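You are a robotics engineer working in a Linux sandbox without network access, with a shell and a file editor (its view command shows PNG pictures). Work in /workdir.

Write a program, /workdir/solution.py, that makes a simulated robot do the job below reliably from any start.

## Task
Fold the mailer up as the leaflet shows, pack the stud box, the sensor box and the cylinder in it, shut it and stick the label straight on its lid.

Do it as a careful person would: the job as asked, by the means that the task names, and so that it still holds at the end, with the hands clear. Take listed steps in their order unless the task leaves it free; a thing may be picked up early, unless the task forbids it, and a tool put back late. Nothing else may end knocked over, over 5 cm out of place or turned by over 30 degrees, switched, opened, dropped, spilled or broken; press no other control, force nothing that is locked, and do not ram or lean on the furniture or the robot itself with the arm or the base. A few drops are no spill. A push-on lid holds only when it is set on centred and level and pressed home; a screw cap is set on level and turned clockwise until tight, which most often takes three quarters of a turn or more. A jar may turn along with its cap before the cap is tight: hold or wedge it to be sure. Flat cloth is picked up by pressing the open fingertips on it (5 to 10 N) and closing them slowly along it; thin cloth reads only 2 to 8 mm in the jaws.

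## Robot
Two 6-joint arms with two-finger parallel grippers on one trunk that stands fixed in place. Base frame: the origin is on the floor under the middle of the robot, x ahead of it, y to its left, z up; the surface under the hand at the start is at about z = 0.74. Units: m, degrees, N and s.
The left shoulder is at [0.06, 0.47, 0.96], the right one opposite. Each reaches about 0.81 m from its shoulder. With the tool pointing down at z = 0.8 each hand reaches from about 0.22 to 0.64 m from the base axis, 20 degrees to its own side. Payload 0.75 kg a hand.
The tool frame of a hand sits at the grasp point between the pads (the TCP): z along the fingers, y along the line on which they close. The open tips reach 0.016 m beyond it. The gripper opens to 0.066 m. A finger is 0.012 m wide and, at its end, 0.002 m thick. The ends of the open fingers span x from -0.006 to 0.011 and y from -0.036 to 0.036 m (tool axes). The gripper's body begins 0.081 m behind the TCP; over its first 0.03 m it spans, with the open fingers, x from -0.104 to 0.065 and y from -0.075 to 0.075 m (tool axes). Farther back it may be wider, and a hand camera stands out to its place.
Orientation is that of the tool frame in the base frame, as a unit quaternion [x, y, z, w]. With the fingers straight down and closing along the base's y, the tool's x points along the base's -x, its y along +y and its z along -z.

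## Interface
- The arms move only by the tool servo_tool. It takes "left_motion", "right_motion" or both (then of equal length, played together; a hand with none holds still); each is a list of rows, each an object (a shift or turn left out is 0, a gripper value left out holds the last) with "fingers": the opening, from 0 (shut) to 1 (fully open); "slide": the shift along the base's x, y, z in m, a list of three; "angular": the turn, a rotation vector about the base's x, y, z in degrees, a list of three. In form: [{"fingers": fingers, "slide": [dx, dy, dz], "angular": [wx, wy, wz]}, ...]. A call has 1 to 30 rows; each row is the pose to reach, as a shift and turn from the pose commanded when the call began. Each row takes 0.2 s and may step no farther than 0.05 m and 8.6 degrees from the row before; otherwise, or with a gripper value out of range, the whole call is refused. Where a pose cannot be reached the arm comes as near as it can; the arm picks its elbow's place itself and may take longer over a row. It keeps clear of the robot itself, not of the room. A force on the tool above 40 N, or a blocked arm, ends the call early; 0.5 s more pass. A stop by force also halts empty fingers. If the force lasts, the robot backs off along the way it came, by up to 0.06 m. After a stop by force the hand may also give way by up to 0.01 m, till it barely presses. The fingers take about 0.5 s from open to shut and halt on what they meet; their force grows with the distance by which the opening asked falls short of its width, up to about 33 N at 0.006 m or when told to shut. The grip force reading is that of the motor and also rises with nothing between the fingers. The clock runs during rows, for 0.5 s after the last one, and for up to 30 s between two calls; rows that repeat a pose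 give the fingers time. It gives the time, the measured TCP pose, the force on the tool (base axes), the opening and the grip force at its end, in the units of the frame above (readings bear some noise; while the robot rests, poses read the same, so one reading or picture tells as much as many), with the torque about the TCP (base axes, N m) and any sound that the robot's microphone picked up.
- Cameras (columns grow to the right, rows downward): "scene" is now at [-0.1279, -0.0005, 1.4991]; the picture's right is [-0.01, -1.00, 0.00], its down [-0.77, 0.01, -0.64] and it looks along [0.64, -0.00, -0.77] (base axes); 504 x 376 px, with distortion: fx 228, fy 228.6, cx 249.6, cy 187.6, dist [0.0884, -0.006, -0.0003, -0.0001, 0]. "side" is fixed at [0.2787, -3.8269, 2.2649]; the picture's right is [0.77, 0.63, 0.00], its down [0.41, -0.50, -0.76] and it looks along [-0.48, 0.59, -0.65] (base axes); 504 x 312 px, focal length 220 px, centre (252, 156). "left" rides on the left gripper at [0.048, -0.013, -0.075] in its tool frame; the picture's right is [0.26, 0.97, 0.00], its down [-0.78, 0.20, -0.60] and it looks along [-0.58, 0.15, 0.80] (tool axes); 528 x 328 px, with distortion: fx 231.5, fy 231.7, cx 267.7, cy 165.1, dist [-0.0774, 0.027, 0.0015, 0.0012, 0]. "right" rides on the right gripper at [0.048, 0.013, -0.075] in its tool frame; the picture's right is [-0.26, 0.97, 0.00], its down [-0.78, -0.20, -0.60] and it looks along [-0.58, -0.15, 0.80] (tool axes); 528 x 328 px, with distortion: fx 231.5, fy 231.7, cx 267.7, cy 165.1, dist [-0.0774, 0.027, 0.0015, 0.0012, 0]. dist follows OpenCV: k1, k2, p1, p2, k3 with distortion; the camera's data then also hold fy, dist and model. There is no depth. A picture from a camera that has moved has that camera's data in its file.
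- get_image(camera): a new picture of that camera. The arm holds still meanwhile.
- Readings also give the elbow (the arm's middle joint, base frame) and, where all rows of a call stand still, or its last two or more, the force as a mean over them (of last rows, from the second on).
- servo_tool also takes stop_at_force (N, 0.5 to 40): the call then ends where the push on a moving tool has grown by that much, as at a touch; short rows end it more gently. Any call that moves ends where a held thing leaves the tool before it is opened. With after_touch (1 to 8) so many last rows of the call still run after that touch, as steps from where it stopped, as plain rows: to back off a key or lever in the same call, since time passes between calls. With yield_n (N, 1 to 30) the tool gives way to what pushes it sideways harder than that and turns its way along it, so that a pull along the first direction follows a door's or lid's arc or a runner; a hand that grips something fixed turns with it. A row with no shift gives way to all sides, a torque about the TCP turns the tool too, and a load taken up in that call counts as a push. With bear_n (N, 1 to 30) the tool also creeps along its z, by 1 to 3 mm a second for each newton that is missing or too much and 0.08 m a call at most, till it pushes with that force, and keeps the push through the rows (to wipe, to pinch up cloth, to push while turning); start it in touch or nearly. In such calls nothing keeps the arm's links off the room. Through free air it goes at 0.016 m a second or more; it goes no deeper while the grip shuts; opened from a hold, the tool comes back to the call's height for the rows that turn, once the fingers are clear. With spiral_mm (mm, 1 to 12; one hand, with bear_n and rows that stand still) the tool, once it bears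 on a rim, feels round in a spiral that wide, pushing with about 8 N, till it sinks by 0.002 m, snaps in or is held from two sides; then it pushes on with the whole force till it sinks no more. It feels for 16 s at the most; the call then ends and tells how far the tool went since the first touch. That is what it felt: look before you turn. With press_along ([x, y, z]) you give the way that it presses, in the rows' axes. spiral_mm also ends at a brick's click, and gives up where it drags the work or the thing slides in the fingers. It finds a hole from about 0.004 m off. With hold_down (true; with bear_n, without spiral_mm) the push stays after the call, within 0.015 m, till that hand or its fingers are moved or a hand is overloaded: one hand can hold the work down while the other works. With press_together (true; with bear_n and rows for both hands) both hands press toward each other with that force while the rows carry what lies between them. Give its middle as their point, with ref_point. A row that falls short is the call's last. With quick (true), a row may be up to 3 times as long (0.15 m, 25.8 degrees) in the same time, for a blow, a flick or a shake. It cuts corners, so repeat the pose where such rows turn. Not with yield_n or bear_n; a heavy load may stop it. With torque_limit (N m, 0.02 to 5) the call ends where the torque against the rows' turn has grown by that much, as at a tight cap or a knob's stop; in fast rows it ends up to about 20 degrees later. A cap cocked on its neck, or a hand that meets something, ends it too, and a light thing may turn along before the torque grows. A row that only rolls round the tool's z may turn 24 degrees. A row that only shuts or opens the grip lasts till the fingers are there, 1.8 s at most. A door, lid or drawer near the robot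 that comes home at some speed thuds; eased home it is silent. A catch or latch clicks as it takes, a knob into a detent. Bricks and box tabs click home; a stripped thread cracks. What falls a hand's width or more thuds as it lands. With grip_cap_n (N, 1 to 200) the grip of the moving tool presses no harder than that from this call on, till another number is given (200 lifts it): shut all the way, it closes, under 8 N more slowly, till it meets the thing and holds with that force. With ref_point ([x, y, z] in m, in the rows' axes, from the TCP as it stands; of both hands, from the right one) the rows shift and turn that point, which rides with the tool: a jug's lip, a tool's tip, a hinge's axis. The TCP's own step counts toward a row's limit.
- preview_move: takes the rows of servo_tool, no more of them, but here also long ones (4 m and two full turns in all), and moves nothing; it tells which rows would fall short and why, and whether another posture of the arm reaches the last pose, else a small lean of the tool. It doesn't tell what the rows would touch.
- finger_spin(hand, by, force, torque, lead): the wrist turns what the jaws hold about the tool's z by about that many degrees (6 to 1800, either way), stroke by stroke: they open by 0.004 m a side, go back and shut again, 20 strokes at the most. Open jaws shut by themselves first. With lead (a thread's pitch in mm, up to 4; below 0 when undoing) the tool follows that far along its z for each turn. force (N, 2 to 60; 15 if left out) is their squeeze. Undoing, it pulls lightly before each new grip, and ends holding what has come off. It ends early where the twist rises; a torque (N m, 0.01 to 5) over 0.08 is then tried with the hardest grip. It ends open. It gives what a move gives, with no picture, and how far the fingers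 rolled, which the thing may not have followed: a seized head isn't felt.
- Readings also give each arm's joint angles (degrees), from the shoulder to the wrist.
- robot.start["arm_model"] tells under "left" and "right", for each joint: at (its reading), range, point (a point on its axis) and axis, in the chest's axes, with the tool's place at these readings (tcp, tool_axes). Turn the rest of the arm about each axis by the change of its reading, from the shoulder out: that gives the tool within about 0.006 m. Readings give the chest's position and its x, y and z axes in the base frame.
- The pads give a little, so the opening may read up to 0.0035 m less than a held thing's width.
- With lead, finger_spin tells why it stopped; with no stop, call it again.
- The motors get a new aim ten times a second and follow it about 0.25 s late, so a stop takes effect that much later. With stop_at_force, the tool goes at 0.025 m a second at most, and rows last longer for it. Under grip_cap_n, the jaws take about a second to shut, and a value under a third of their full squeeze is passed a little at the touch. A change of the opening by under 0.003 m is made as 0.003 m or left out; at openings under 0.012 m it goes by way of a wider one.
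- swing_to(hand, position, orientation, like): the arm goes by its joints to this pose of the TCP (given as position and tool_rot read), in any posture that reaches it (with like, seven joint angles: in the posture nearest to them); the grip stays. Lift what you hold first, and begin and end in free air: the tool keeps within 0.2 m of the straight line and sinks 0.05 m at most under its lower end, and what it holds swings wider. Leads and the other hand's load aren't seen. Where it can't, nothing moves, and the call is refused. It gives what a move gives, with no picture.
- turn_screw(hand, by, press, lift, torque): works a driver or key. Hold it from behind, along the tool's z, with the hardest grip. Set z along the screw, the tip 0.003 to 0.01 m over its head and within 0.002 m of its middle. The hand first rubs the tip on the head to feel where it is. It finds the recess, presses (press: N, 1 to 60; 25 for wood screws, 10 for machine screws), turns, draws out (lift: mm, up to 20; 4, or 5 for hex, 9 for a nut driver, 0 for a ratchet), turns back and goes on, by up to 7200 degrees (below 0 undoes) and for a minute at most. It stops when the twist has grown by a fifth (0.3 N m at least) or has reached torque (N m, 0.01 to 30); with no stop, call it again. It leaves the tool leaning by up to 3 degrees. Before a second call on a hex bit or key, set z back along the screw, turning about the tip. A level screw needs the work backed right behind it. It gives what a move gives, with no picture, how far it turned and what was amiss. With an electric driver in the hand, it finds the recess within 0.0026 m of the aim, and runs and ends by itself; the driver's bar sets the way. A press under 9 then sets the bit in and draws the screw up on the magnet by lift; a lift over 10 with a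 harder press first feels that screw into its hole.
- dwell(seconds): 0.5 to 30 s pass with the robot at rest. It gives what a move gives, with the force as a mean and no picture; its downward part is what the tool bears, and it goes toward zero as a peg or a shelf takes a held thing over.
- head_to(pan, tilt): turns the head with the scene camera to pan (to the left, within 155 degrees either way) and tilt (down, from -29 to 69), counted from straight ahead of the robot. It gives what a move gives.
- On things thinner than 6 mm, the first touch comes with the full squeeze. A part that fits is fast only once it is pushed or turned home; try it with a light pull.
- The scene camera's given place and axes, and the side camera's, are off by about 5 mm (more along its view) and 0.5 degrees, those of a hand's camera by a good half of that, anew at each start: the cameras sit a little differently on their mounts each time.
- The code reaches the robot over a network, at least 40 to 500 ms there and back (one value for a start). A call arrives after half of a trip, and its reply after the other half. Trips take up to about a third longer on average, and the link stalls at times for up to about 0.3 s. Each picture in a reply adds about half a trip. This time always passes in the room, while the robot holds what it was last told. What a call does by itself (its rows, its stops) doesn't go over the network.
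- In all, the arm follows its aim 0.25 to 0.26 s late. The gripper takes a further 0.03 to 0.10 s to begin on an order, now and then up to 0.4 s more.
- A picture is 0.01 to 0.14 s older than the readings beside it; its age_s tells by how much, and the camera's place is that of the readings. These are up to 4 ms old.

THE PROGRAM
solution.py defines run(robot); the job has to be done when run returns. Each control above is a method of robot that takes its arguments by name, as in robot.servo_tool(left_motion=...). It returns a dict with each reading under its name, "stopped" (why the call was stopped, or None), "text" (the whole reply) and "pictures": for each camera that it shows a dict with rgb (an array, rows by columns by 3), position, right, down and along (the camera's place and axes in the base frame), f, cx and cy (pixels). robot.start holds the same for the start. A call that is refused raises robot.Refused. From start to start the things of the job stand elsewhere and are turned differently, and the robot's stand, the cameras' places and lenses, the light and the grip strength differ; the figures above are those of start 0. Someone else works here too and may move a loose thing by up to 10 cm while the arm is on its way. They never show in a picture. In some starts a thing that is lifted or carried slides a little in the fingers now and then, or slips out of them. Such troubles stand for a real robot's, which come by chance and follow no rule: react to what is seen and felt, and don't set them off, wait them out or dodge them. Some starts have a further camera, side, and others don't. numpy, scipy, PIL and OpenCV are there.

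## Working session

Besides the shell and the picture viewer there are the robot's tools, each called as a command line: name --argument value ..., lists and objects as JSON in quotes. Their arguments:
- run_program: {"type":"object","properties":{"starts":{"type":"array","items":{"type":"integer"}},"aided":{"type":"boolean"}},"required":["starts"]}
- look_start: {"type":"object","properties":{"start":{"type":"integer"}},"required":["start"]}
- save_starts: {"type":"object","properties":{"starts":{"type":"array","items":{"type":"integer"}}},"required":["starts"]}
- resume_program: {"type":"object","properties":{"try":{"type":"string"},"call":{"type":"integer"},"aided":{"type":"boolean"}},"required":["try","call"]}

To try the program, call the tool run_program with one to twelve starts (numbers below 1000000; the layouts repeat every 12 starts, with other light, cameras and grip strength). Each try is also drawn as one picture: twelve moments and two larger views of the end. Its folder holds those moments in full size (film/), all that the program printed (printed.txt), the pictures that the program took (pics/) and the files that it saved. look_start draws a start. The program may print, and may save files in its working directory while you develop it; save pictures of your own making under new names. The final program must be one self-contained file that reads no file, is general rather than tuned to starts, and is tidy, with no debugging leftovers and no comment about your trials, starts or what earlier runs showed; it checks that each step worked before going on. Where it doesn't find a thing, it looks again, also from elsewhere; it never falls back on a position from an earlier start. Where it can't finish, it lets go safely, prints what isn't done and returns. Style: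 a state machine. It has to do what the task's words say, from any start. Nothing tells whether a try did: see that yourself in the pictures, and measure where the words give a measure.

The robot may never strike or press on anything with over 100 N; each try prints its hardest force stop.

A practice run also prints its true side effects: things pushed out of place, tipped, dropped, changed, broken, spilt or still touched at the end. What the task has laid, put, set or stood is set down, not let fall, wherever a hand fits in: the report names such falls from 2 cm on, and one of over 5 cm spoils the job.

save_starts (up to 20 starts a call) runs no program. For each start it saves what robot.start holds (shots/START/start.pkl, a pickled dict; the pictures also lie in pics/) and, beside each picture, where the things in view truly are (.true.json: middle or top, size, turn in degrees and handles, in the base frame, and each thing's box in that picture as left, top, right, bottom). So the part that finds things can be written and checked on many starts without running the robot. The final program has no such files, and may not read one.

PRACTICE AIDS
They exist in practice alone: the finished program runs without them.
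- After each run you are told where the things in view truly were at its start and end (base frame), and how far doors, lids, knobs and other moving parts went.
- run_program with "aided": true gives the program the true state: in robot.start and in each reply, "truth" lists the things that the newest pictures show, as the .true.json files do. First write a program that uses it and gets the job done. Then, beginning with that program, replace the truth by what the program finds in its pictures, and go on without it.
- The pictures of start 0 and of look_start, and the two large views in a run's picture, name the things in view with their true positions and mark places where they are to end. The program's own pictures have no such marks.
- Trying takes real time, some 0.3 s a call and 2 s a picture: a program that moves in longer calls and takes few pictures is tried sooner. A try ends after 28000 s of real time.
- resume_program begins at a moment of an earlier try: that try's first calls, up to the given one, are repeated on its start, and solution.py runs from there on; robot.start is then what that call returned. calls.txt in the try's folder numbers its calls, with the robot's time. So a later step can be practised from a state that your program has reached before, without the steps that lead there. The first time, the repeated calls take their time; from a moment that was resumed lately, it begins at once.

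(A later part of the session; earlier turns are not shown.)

```bash
cd /workdir && wc -l src/*.py && ls dev | tr '\n' ' '
```

```text
    97 src/10_base.py
   280 src/20_arm.py
    48 src/25_box.py
   113 src/27_bench.py
   117 src/30_view.py
   176 src/33_shape.py
    81 src/37_cal.py
    15 src/40_survey.py
   129 src/45_eyes.py
   129 src/50_hand.py
   245 src/60_fold.py
    97 src/65_pack.py
    93 src/70_shut.py
    61 src/75_label.py
   607 src/90_job.py
     6 src/99_run.py
  2294 total
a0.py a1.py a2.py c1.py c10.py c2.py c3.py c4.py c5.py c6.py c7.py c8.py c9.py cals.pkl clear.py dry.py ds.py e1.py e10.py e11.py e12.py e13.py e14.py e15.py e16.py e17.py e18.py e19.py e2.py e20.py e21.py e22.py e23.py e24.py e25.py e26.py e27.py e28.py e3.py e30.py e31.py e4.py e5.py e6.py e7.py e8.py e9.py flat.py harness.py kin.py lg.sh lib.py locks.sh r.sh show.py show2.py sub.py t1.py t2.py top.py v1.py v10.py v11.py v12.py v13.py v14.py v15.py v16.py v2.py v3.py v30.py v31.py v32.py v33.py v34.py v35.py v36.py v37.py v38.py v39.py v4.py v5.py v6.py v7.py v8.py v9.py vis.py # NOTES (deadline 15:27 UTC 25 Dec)
```

```bash
cd /workdir && cat src/10_base.py src/20_arm.py src/25_box.py
```

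```text
import collections
import contextlib
import copy
import functools
import itertools
import re

import numpy as np
import cv2
from scipy.spatial.transform import Rotation

SIDES = ('left', 'right')
SIGN = {'left': 1, 'right': -1}
MM = 0.001
TABLE = 0.74                                  # height of the bench top
DOWN = np.diag([-1.0, 1.0, -1.0])             # tool axes with the fingers straight down
TIP = np.array([3.3, 0.0, 16.0]) * MM         # middle of the fingertips in the tool frame
FULL_OPENING = 0.066


class Trouble(Exception):
    """A step that cannot be finished."""


def rot(axis, degrees):
    return spin(np.radians(degrees) * np.eye(3)['xyz'.index(axis)])


def spin(vector):
    return cv2.Rodrigues(np.asarray(vector, float))[0]


def unspin(matrix):
    return Rotation.from_matrix(matrix).as_rotvec()


def unit(v):
    v = np.asarray(v, float)
    return v / (np.linalg.norm(v, axis=-1, keepdims=True) + 1e-12)


def wrap(degrees, period=360):
    return (degrees + period / 2) % period - period / 2


def attitude(yaw, lean_x=0.0, lean_y=0.0):
    """Tool axes: fingers down, turned by yaw, the wrist leaning toward +x and +y (degrees)."""
    return spin(np.radians([-lean_y, lean_x, 0.0])) @ rot('z', yaw) @ DOWN


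def pointing(along, camera_side):
    """Tool axes with the fingers along one direction and the hand camera toward another."""
    z = unit(along)
    y = unit(np.cross(z, camera_side))
    return np.array([np.cross(y, z), y, z]).T


def polar(centre, outward, radius, degrees):
    """A point on an upright circle; the angle counts upward from the level direction outward."""
    a = np.radians(degrees)
    return np.asarray(centre, float) + radius * (np.cos(a) * np.r_[outward, 0] + [0, 0, np.sin(a)])


class Place:
    """A frame on the bench top. Its own coordinates are in mm."""

    def __init__(self, x, y, angle, rise=0.0):
        self.x, self.y, self.angle, self.rise = x, y, angle, rise
        self.origin, self.R = np.array([x, y, TABLE + rise]), rot('z', angle)

    def world(self, local):
        return np.asarray(local, float) * MM @ self.R.T + self.origin

    def local(self, world):
        return (np.asarray(world) - self.origin) @ self.R / MM

    def pose(self, point, axes, at=TIP):
        """The TCP pose that puts the tool's point `at` on a local point, with local tool axes."""
        R = self.R @ axes
        return self.world(point) - R @ at, R

    def shifted(self, dx, dy, turn, dz=0.0):
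        return Place(self.x + dx, self.y + dy, self.angle + turn, self.rise + dz)

    def relative(self, other):
        """Another place as it lies in this one's frame."""
        return Place(*self.local(other.origin)[:2] * MM, other.angle - self.angle, other.rise)

    def absolute(self, other):
        """Where a place is that is given in this one's frame."""
        return Place(*self.world(other.origin / MM)[:2], other.angle + self.angle, other.rise)

    def near(self, other, distance, turn):
        return np.hypot(self.x - other.x, self.y - other.y) < distance * MM and abs(self.angle - other.angle) < turn

    def __repr__(self):
        return '(%.4f, %.4f, %.1f)' % (self.x, self.y, self.angle)


# ---------------------------------------------------------------- arms

CAMERA_AT = {'left': np.array([48.0, -13.0, -75.0]) * MM, 'right': np.array([48.0, 13.0, -75.0]) * MM}
CAMERA_AXES = {'left': Rotation.from_matrix([[0.2555, -0.7753, -0.5776], [0.9668, 0.2052, 0.1521],
                                             [0.0, -0.5973, 0.802]]).as_matrix()}
CAMERA_AXES['right'] = np.diag([1, -1, 1]) @ CAMERA_AXES['left'] @ np.diag([-1, 1, 1])
JOINTS = [0, 1, 3, 4, 5, 6]
# Joint behaviour in radians; the terms "per lever" scale with the hand's lever arm about the joint.
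STICTION = np.radians([0.18, 0.40, 0.42, 0.17, 0.25, 0.20])
STICTION_PER_LEVER = np.radians([0, 1.4, 0, 0, 0, 0])
SAG_PER_LEVER = np.radians([0, 2.9, 1.1, 1.0, 1.0, 0])
FLEX_PER_LEVER = np.radians([0, 0.2, 1.7, 1.0, 0, 0])
STIFFNESS = np.array([134.0, 300.0, 400.0, 53.0, 110.0, 15.0])     # N m per radian
REVERSAL = np.radians([0.06, 0.08, 0.10, 0.15, 0.15, 0.2])
NO_CARGO = np.zeros((0, 4))


def hand_spheres(side, opening):
    """Spheres (x, y, z, radius in the tool frame) that cover a hand."""
    fingers = [(x, s * (opening / MM / 2 + y), z, r) for s in (1, -1) for x, y, z, r in
               ((3, 1, 11, 5), (2, 4, 0, 9), (0, 8, -20, 15), (-1, 13, -45, 24), (-4, 13, -66, 24))]
    rail = [(x, y, -90, 20) for x in (-17, 7) for y in (-62, -31, 0, 31, 62)]
    rest = [(44, -13 * SIGN[side], -86, 24), (-52, 0, -118, 32), (-88, 0, -118, 32),
            (0, 0, -125, 42), (0, 0, -165, 42), (0, 0, -205, 45)]
    return np.array(fingers + rail + rest) * MM


class Arm:
    """One arm: its kinematics, its calibration and what it was last told."""

    def __init__(self, start, side):
        model = start['arm_model'][side]
        chest = np.array(start['chest position'])
        self.side = side
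        self.zero = np.radians(np.array(model['at'])[JOINTS])
        self.limits = np.radians(np.array(model['range'])[JOINTS])
        self.points = np.array(model['point'])[JOINTS] + chest
        self.axes = unit(np.array(model['axis'])[JOINTS])
        self.tcp = np.array(model['tcp']) + chest
        self.tool = Rotation.from_matrix(np.array(model['tool_axes']).T).as_matrix()
        self.cal = np.zeros(15)               # joint offsets, camera shift, camera turn, base shift
        self.read(start)
        self.goal = self.q.copy()             # motor angles that are wanted
        self.slack = np.zeros(6)              # -1..1: the side on which each joint's friction is taken up
        self.load = np.zeros(3)               # the force that the fingertips are to bear on the work
        self.cargo = NO_CARGO                 # spheres that cover what the hand holds
        self.sent = self.aim(self.goal)

    def read(self, reply):
        side = self.side
        q = np.radians(np.array(reply[side + '_joint angles'])[JOINTS])
        self.q = self.solve(np.array(reply[side + '_position']),
                            Rotation.from_quat(reply[side + '_tool_rot']).as_matrix(), q, true=False)[0]
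        self.width = reply[side + '_grip_width']
        self.force = np.array(reply[side + '_contact_force'])

    def chain(self, q):
        """TCP position, tool axes and Jacobian of the ideal arm."""
        R, t, axes, points = np.eye(3), np.zeros(3), [], []
        for axis, point, turn in zip(self.axes, self.points, q - self.zero):
            axes.append(R @ axis)
            points.append(R @ point + t)
            step = spin(axis * turn)
            t = t + R @ (point - step @ point)
            R = R @ step
        p, axes = R @ self.tcp + t, np.array(axes)
        return p, R @ self.tool, np.vstack([np.cross(axes, p - np.array(points)).T, axes.T])

    def levers(self, q):
        _, R, J = self.chain(q)
        return -(J[:3] + np.cross(J[3:].T, -0.12 * R[:, 2]).T)[2]

    def pose(self, q=None, cal=None):
        """The true TCP pose at given motor angles (by default, where the arm is)."""
        q = self.q if q is None else q
        cal = self.cal if cal is None else cal
        p, R, _ = self.chain(q + cal[:6] - FLEX_PER_LEVER * self.levers(q))
        return p + cal[12:15], R

    def camera(self, q=None, cal=None):
        cal = self.cal if cal is None else cal
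        p, R = self.pose(q, cal)
        return p + R @ (CAMERA_AT[self.side] + cal[6:9]), R @ CAMERA_AXES[self.side] @ spin(cal[9:12])

    def tip(self, at=TIP):
        p, R = self.pose()
        return p + R @ at

    def solve(self, p, R, q, true=True):
        """Motor angles for a pose, and whether the arm can take them."""
        if true:
            p, q = p - self.cal[12:15], q + self.cal[:6]
        for _ in range(40):
            p0, R0, J = self.chain(q)
            error = np.r_[p - p0, unspin(R @ R0.T)]
            if np.abs(error).max() < 1e-5:
                break
            step = np.linalg.solve(J.T @ J + 1e-6 * np.eye(6), J.T @ error)
            q = q + step * min(1.0, 0.3 / np.abs(step).max())
        if true:
            q = q - self.cal[:6] + FLEX_PER_LEVER * self.levers(q - self.cal[:6])
        inside = np.all(q > self.limits[:, 0] + 0.05) and np.all(q < self.limits[:, 1] - 0.05)
        return q, bool(np.abs(error).max() < 1e-3 and inside and q[2] > np.radians(22))

    def natural(self, p, R):
        """A first guess of the motor angles for a pose: elbow up, forearm rolled as little as it can be."""
        wrist = p - 0.2 * R[:, 2] - self.points[1]
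        heading = np.arctan2(wrist[1], wrist[0])
        q = np.array([heading * np.sign(self.axes[0][2]), 0.3, 1.7, 0.0, 0.0, 0.0])
        for _ in range(8):
            at, axes, J = self.chain(q)
            J = J[:3, :3] + np.cross(J[3:, :3].T, -0.2 * axes[:, 2]).T
            q[:3] += np.clip(np.linalg.lstsq(J, wrist + self.points[1] - at + 0.2 * axes[:, 2], rcond=1e-3)[0], -0.4, 0.4)
        _, axes, J = self.chain(q)
        along, across = J[3:, 3], J[3:, 4]
        forward = along * np.sign(along @ axes[:, 2])
        bend = np.cross(forward, R[:, 2])
        q[3] = np.arctan2(np.cross(across, bend) @ along, across @ bend)
        q[4] = np.arctan2(np.linalg.norm(bend), forward @ R[:, 2])
        _, axes, J = self.chain(q)
        q[5] = np.arctan2(np.cross(axes[:, 0], R[:, 0]) @ J[3:, 5], axes[:, 0] @ R[:, 0])
        return q

    def reach(self, p, R):
        """Motor angles for a pose, in the natural posture; None if it is out of reach."""
        q, fine = self.solve(p, R, self.natural(p, R))
        return q if fine else None

    def spheres(self, postures, opening):
        """For each posture the middles of the spheres that cover hand and forearm; and their radii."""
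        R, t, joints = np.eye(3)[None], np.zeros((1, 3)), []
        for axis, point, turn in zip(self.axes, self.points, (np.atleast_2d(postures) + self.cal[:6] - self.zero).T):
            joints.append(R @ point + t)
            step = Rotation.from_rotvec(np.outer(turn, axis)).as_matrix()
            t, R = t + np.einsum('nij,nj->ni', R * np.ones_like(step), point - step @ point), R @ step
        hand = np.vstack([hand_spheres(self.side, opening), self.cargo])
        forearm = joints[4][:, None] + np.linspace(0.2, 1, 5)[:, None] * (joints[2] - joints[4])[:, None]
        middles = (R @ self.tcp + t)[:, None] + hand[:, :3] @ (R @ self.tool).transpose(0, 2, 1)
        return np.concatenate([middles, forearm], 1), np.r_[hand[:, 3], [0.04] * 5]

    def aim(self, q):
        """The pose to command so that the joints come to q against sag, friction and the load."""
        levers = self.levers(q)
        _, R, J = self.chain(q)
        bend = (J[:3] + np.cross(J[3:].T, R @ TIP).T).T @ self.load / STIFFNESS
        friction = self.slack * (STICTION + STICTION_PER_LEVER * np.abs(levers))
        return self.chain(q - SAG_PER_LEVER * levers + friction + bend)[:2]

    def advance(self, q, load):
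        """Takes q as the next goal and gives the pose to command for it."""
        self.slack = np.clip(self.slack + (q - self.goal) / REVERSAL, -1, 1)
        self.goal, self.load = q, load
        return self.aim(q)

    def rebase(self):
        """In free air: takes the measured angles as the ones that the present command leads to."""
        self.goal, self.load = self.q.copy(), np.zeros(3)
        self.sent = self.aim(self.q)

    def miss(self):
        """How far the fingertips are from their goal, as a vector."""
        p, R = self.pose(self.goal)
        return self.tip() - p - R @ TIP


class Hands:
    """Moves both arms along paths of true TCP poses."""

    def __init__(self, robot):
        self.robot = robot
        self.arms = {side: Arm(robot.start, side) for side in SIDES}
        self.reply = robot.start
        self.clicks = self.stops = 0

    def __getitem__(self, side):
        return self.arms[side]

    def take(self, reply):
        self.reply = reply
        self.clicks += sum(line.count('click') for line in reply['text'].split('\n') if line.startswith('heard'))
        for arm in self.arms.values():
            arm.read(reply)

    def trace(self, paths, speed):
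        """Motor angles, one set a row, along straight lines through each hand's poses; and the rows of each leg."""
        plans, counts = {side: [self.arms[side].goal] for side in paths}, []
        last = {side: self.arms[side].pose(self.arms[side].goal) for side in paths}
        for poses in zip(*paths.values()):
            legs = {side: (last[side][0] + last[side][1] @ TIP, p + R @ TIP, unspin(R @ last[side][1].T))
                    for side, (p, R) in zip(paths, poses)}
            counts.append(1 + int(max(max(np.linalg.norm(b - a) / (0.2 * speed), np.degrees(np.linalg.norm(turn)) / 5.5)
                                      for a, b, turn in legs.values())))
            for side, (a, b, turn) in legs.items():
                for f in np.arange(1, counts[-1] + 1) / counts[-1]:
                    R = spin(turn * f) @ last[side][1]
                    q, fine = self.arms[side].solve(a + (b - a) * f - R @ TIP, R, plans[side][-1])
                    if not fine:
                        raise Trouble('the %s hand cannot reach %s' % (side, np.round(b, 3)))
                    plans[side].append(q)
            last = dict(zip(paths, poses))
        return {side: plan[1:] for side, plan in plans.items()}, counts

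    def play(self, plans, fingers=None, loads=None, **options):
        """Moves through motor angles. For each hand, fingers and loads give a value, or values in turn."""
        fingers, loads = fingers or {}, loads or {}
        count = max(map(len, plans.values()))
        aims = [{} for _ in range(count)]
        for side, plan in plans.items():
            arm = self.arms[side]
            marks = np.vstack([arm.load, loads.get(side, arm.load)])
            widths = np.atleast_1d(fingers.get(side, np.nan))
            for i, aim in enumerate(aims):
                force = np.array([np.interp((i + 1) / count, np.linspace(0, 1, len(marks)), m) for m in marks.T])
                aim[side] = (*arm.advance(plan[-(-(i + 1) * len(plan) // count) - 1], force), widths[min(i, len(widths) - 1)])
        aims.append(aims[-1])
        self.stops = 0
        while aims:
            aims = aims[self.send(aims, **options):]

    def send(self, aims, carrying=False, stride=0.045, **options):
        """Sends as many aims (pose and opening, by hand) as fit into one call. Gives the number that are done."""
        first = last = {side: self.arms[side].sent for side in aims[0]}
        call, source = {side + '_motion': [] for side in first}, []
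        for i, aim in enumerate(aims):
            ways = {s: (aim[s][0] - last[s][0], unspin(aim[s][1] @ last[s][1].T)) for s in aim}
            parts = 1 + min(29, int(max(max(np.linalg.norm(shift) / stride, np.linalg.norm(turn) / 0.14)
                                        for shift, turn in ways.values())))
            if len(source) + parts > 30:
                break
            for side, (shift, turn) in ways.items():
                for f in np.arange(1, parts + 1) / parts:
                    row = {'slide': (last[side][0] + f * shift - first[side][0]).tolist(),
                           'angular': np.degrees(unspin(spin(f * turn) @ last[side][1] @ first[side][1].T)).tolist()}
                    if np.isfinite(aim[side][2]):
                        row['fingers'] = float(np.clip(aim[side][2] / FULL_OPENING, 0, 1))
                    call[side + '_motion'].append(row)
                self.arms[side].sent = aim[side][:2]
            source, last = source + [i] * parts, aim
        self.take(self.robot.servo_tool(**call, **options))
        stopped = self.reply['stopped'] or 'out of reach' * ('approached as far' in self.reply['text'])
        if not stopped:
            return source[-1] + 1
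        wanted = {side: copy.copy(arm) for side, arm in self.arms.items()}
        for side in SIDES if self.reply['stopped'] else first:
            self.arms[side].slack = np.zeros(6)
            self.arms[side].rebase()
        row = re.search(r'row (\d+)', stopped)
        jolted = any(side + ' hand' in stopped for side in SIDES if side not in first)
        self.stops += 1
        if row and self.stops < 5 and (jolted or 'left the tool' in stopped and not carrying):
            for side, arm in self.arms.items():
                arm.goal, arm.load, arm.slack = wanted[side].goal, wanted[side].load, wanted[side].slack
                for aim in aims:
                    aim.setdefault(side, (*wanted[side].sent, np.nan))
            return min(source[min(int(row[1]), len(source)) - 1], len(aims) - 1)
        raise Trouble('a move was cut short (%s)' % stopped)

    def settle(self, sides, within=1.2 * MM, tries=3):
        """In free air: corrects the arms till their fingertips are on their goals."""
        goals = {side: self.arms[side].goal for side in sides}
        for attempt in range(tries + 1):
            off = {side: [goals[side]] for side in sides if np.linalg.norm(self.arms[side].miss()) > within}
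            for side in sides:
                self.arms[side].rebase()
            if not off or attempt == tries:
                break
            self.play(off)

    def allows(self, side, postures):
        """Whether the robot would let an arm go through these postures."""
        arm = self.arms[side]
        aims = [arm.aim(q) for q in [*np.linspace(arm.goal, postures[0], 7)[1:-1], *postures]]
        rows = [{'slide': (p - arm.sent[0]).tolist(), 'angular': np.degrees(unspin(R @ arm.sent[1].T)).tolist()} for p, R in aims]
        short = re.search(r'fall short: row ([\d, ]+)', self.robot.preview_move(**{side + '_motion': rows})['text'])
        return not short or max(map(int, re.findall(r'\d+', short[1]))) <= len(rows) - len(postures)

    def dwell(self, seconds):
        self.take(self.robot.dwell(seconds=seconds))


# ---------------------------------------------------------------- the mailer

def mirrored(half):
    return list(half) + [(x, -y) for x, y in half[::-1]]


def panel_table():
    """For each panel: its parent, a point on its crease, the crease's axis, and its outline on the flat blank."""
    panels = {'floor': (None, (0, 0), (0, 0), mirrored([(-56.5, 98.2), (56.5, 98.2)])),
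              'front': ('floor', (-56.5, 0), (0, 1), mirrored([(-56.5, 95), (-119.5, 95)])),
              'back': ('floor', (56.5, 0), (0, -1), mirrored([(56.5, 95), (119.5, 95)])),
              'lid': ('back', (119.5, 0), (0, -1), mirrored([(119.5, 87), (229.5, 87)])),
              'flap': ('lid', (229.5, 0), (0, -1), mirrored([(229.5, 83), (270, 83), (283, 77), (288.7, 64)]))}
    ear = [(60, 95), (60, 147.5), (103, 147.5), (117, 122), (117, 95)]
    for side, s in SIGN.items():
        for name, parent, outline in (
                ('outer', 'floor', [(-58, 98.2), (-58, 161.3), (58, 161.3), (58, 98.2)]),
                ('top', side + ' outer', [(-55, 161.3), (-55, 168.1), (55, 168.1), (55, 161.3)]),
                ('inner', side + ' top', [(-54.5, 168.1), (-52.5, 230), (52.5, 230), (54.5, 168.1)]),
                ('front ear', 'front', [(-x, y) for x, y in ear]),
                ('back ear', 'back', ear),
                ('wing', 'lid', [(121, 87), (127, 103.5), (136.5, 117.5), (150, 130.5), (169, 141), (204.5, 141),
                                 (223.5, 87)])):
            panels[side + ' ' + name] = (parent, (0, s * outline[0][1]), (s, 0), [(x, s * y) for x, y in outline])
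    return panels


PANELS = panel_table()
CARD = 3.0                                    # thickness of the card in mm; the creases lie in its middle


def panel_frames(folds):
    """For each panel the turn and shift that take its points on the flat blank to where they are folded to."""
    frames = {'floor': (np.eye(3), np.zeros(3))}
    for name, (parent, point, axis, _) in PANELS.items():
        if parent:
            R, t = frames[parent]
            turn, point = spin(np.radians(folds.get(name, 0.0)) * np.r_[axis, 0]), np.r_[point, CARD / 2]
            frames[name] = (R @ turn, R @ (point - turn @ point) + t)
    return frames


def on_panel(name, folds, x, y, lift=0.0):
    """Where a point of the flat blank is once folded; lift counts from the middle of the card to its upper face."""
    R, t = panel_frames(folds)[name]
    return R @ [x, y, CARD / 2 + lift] + t
```

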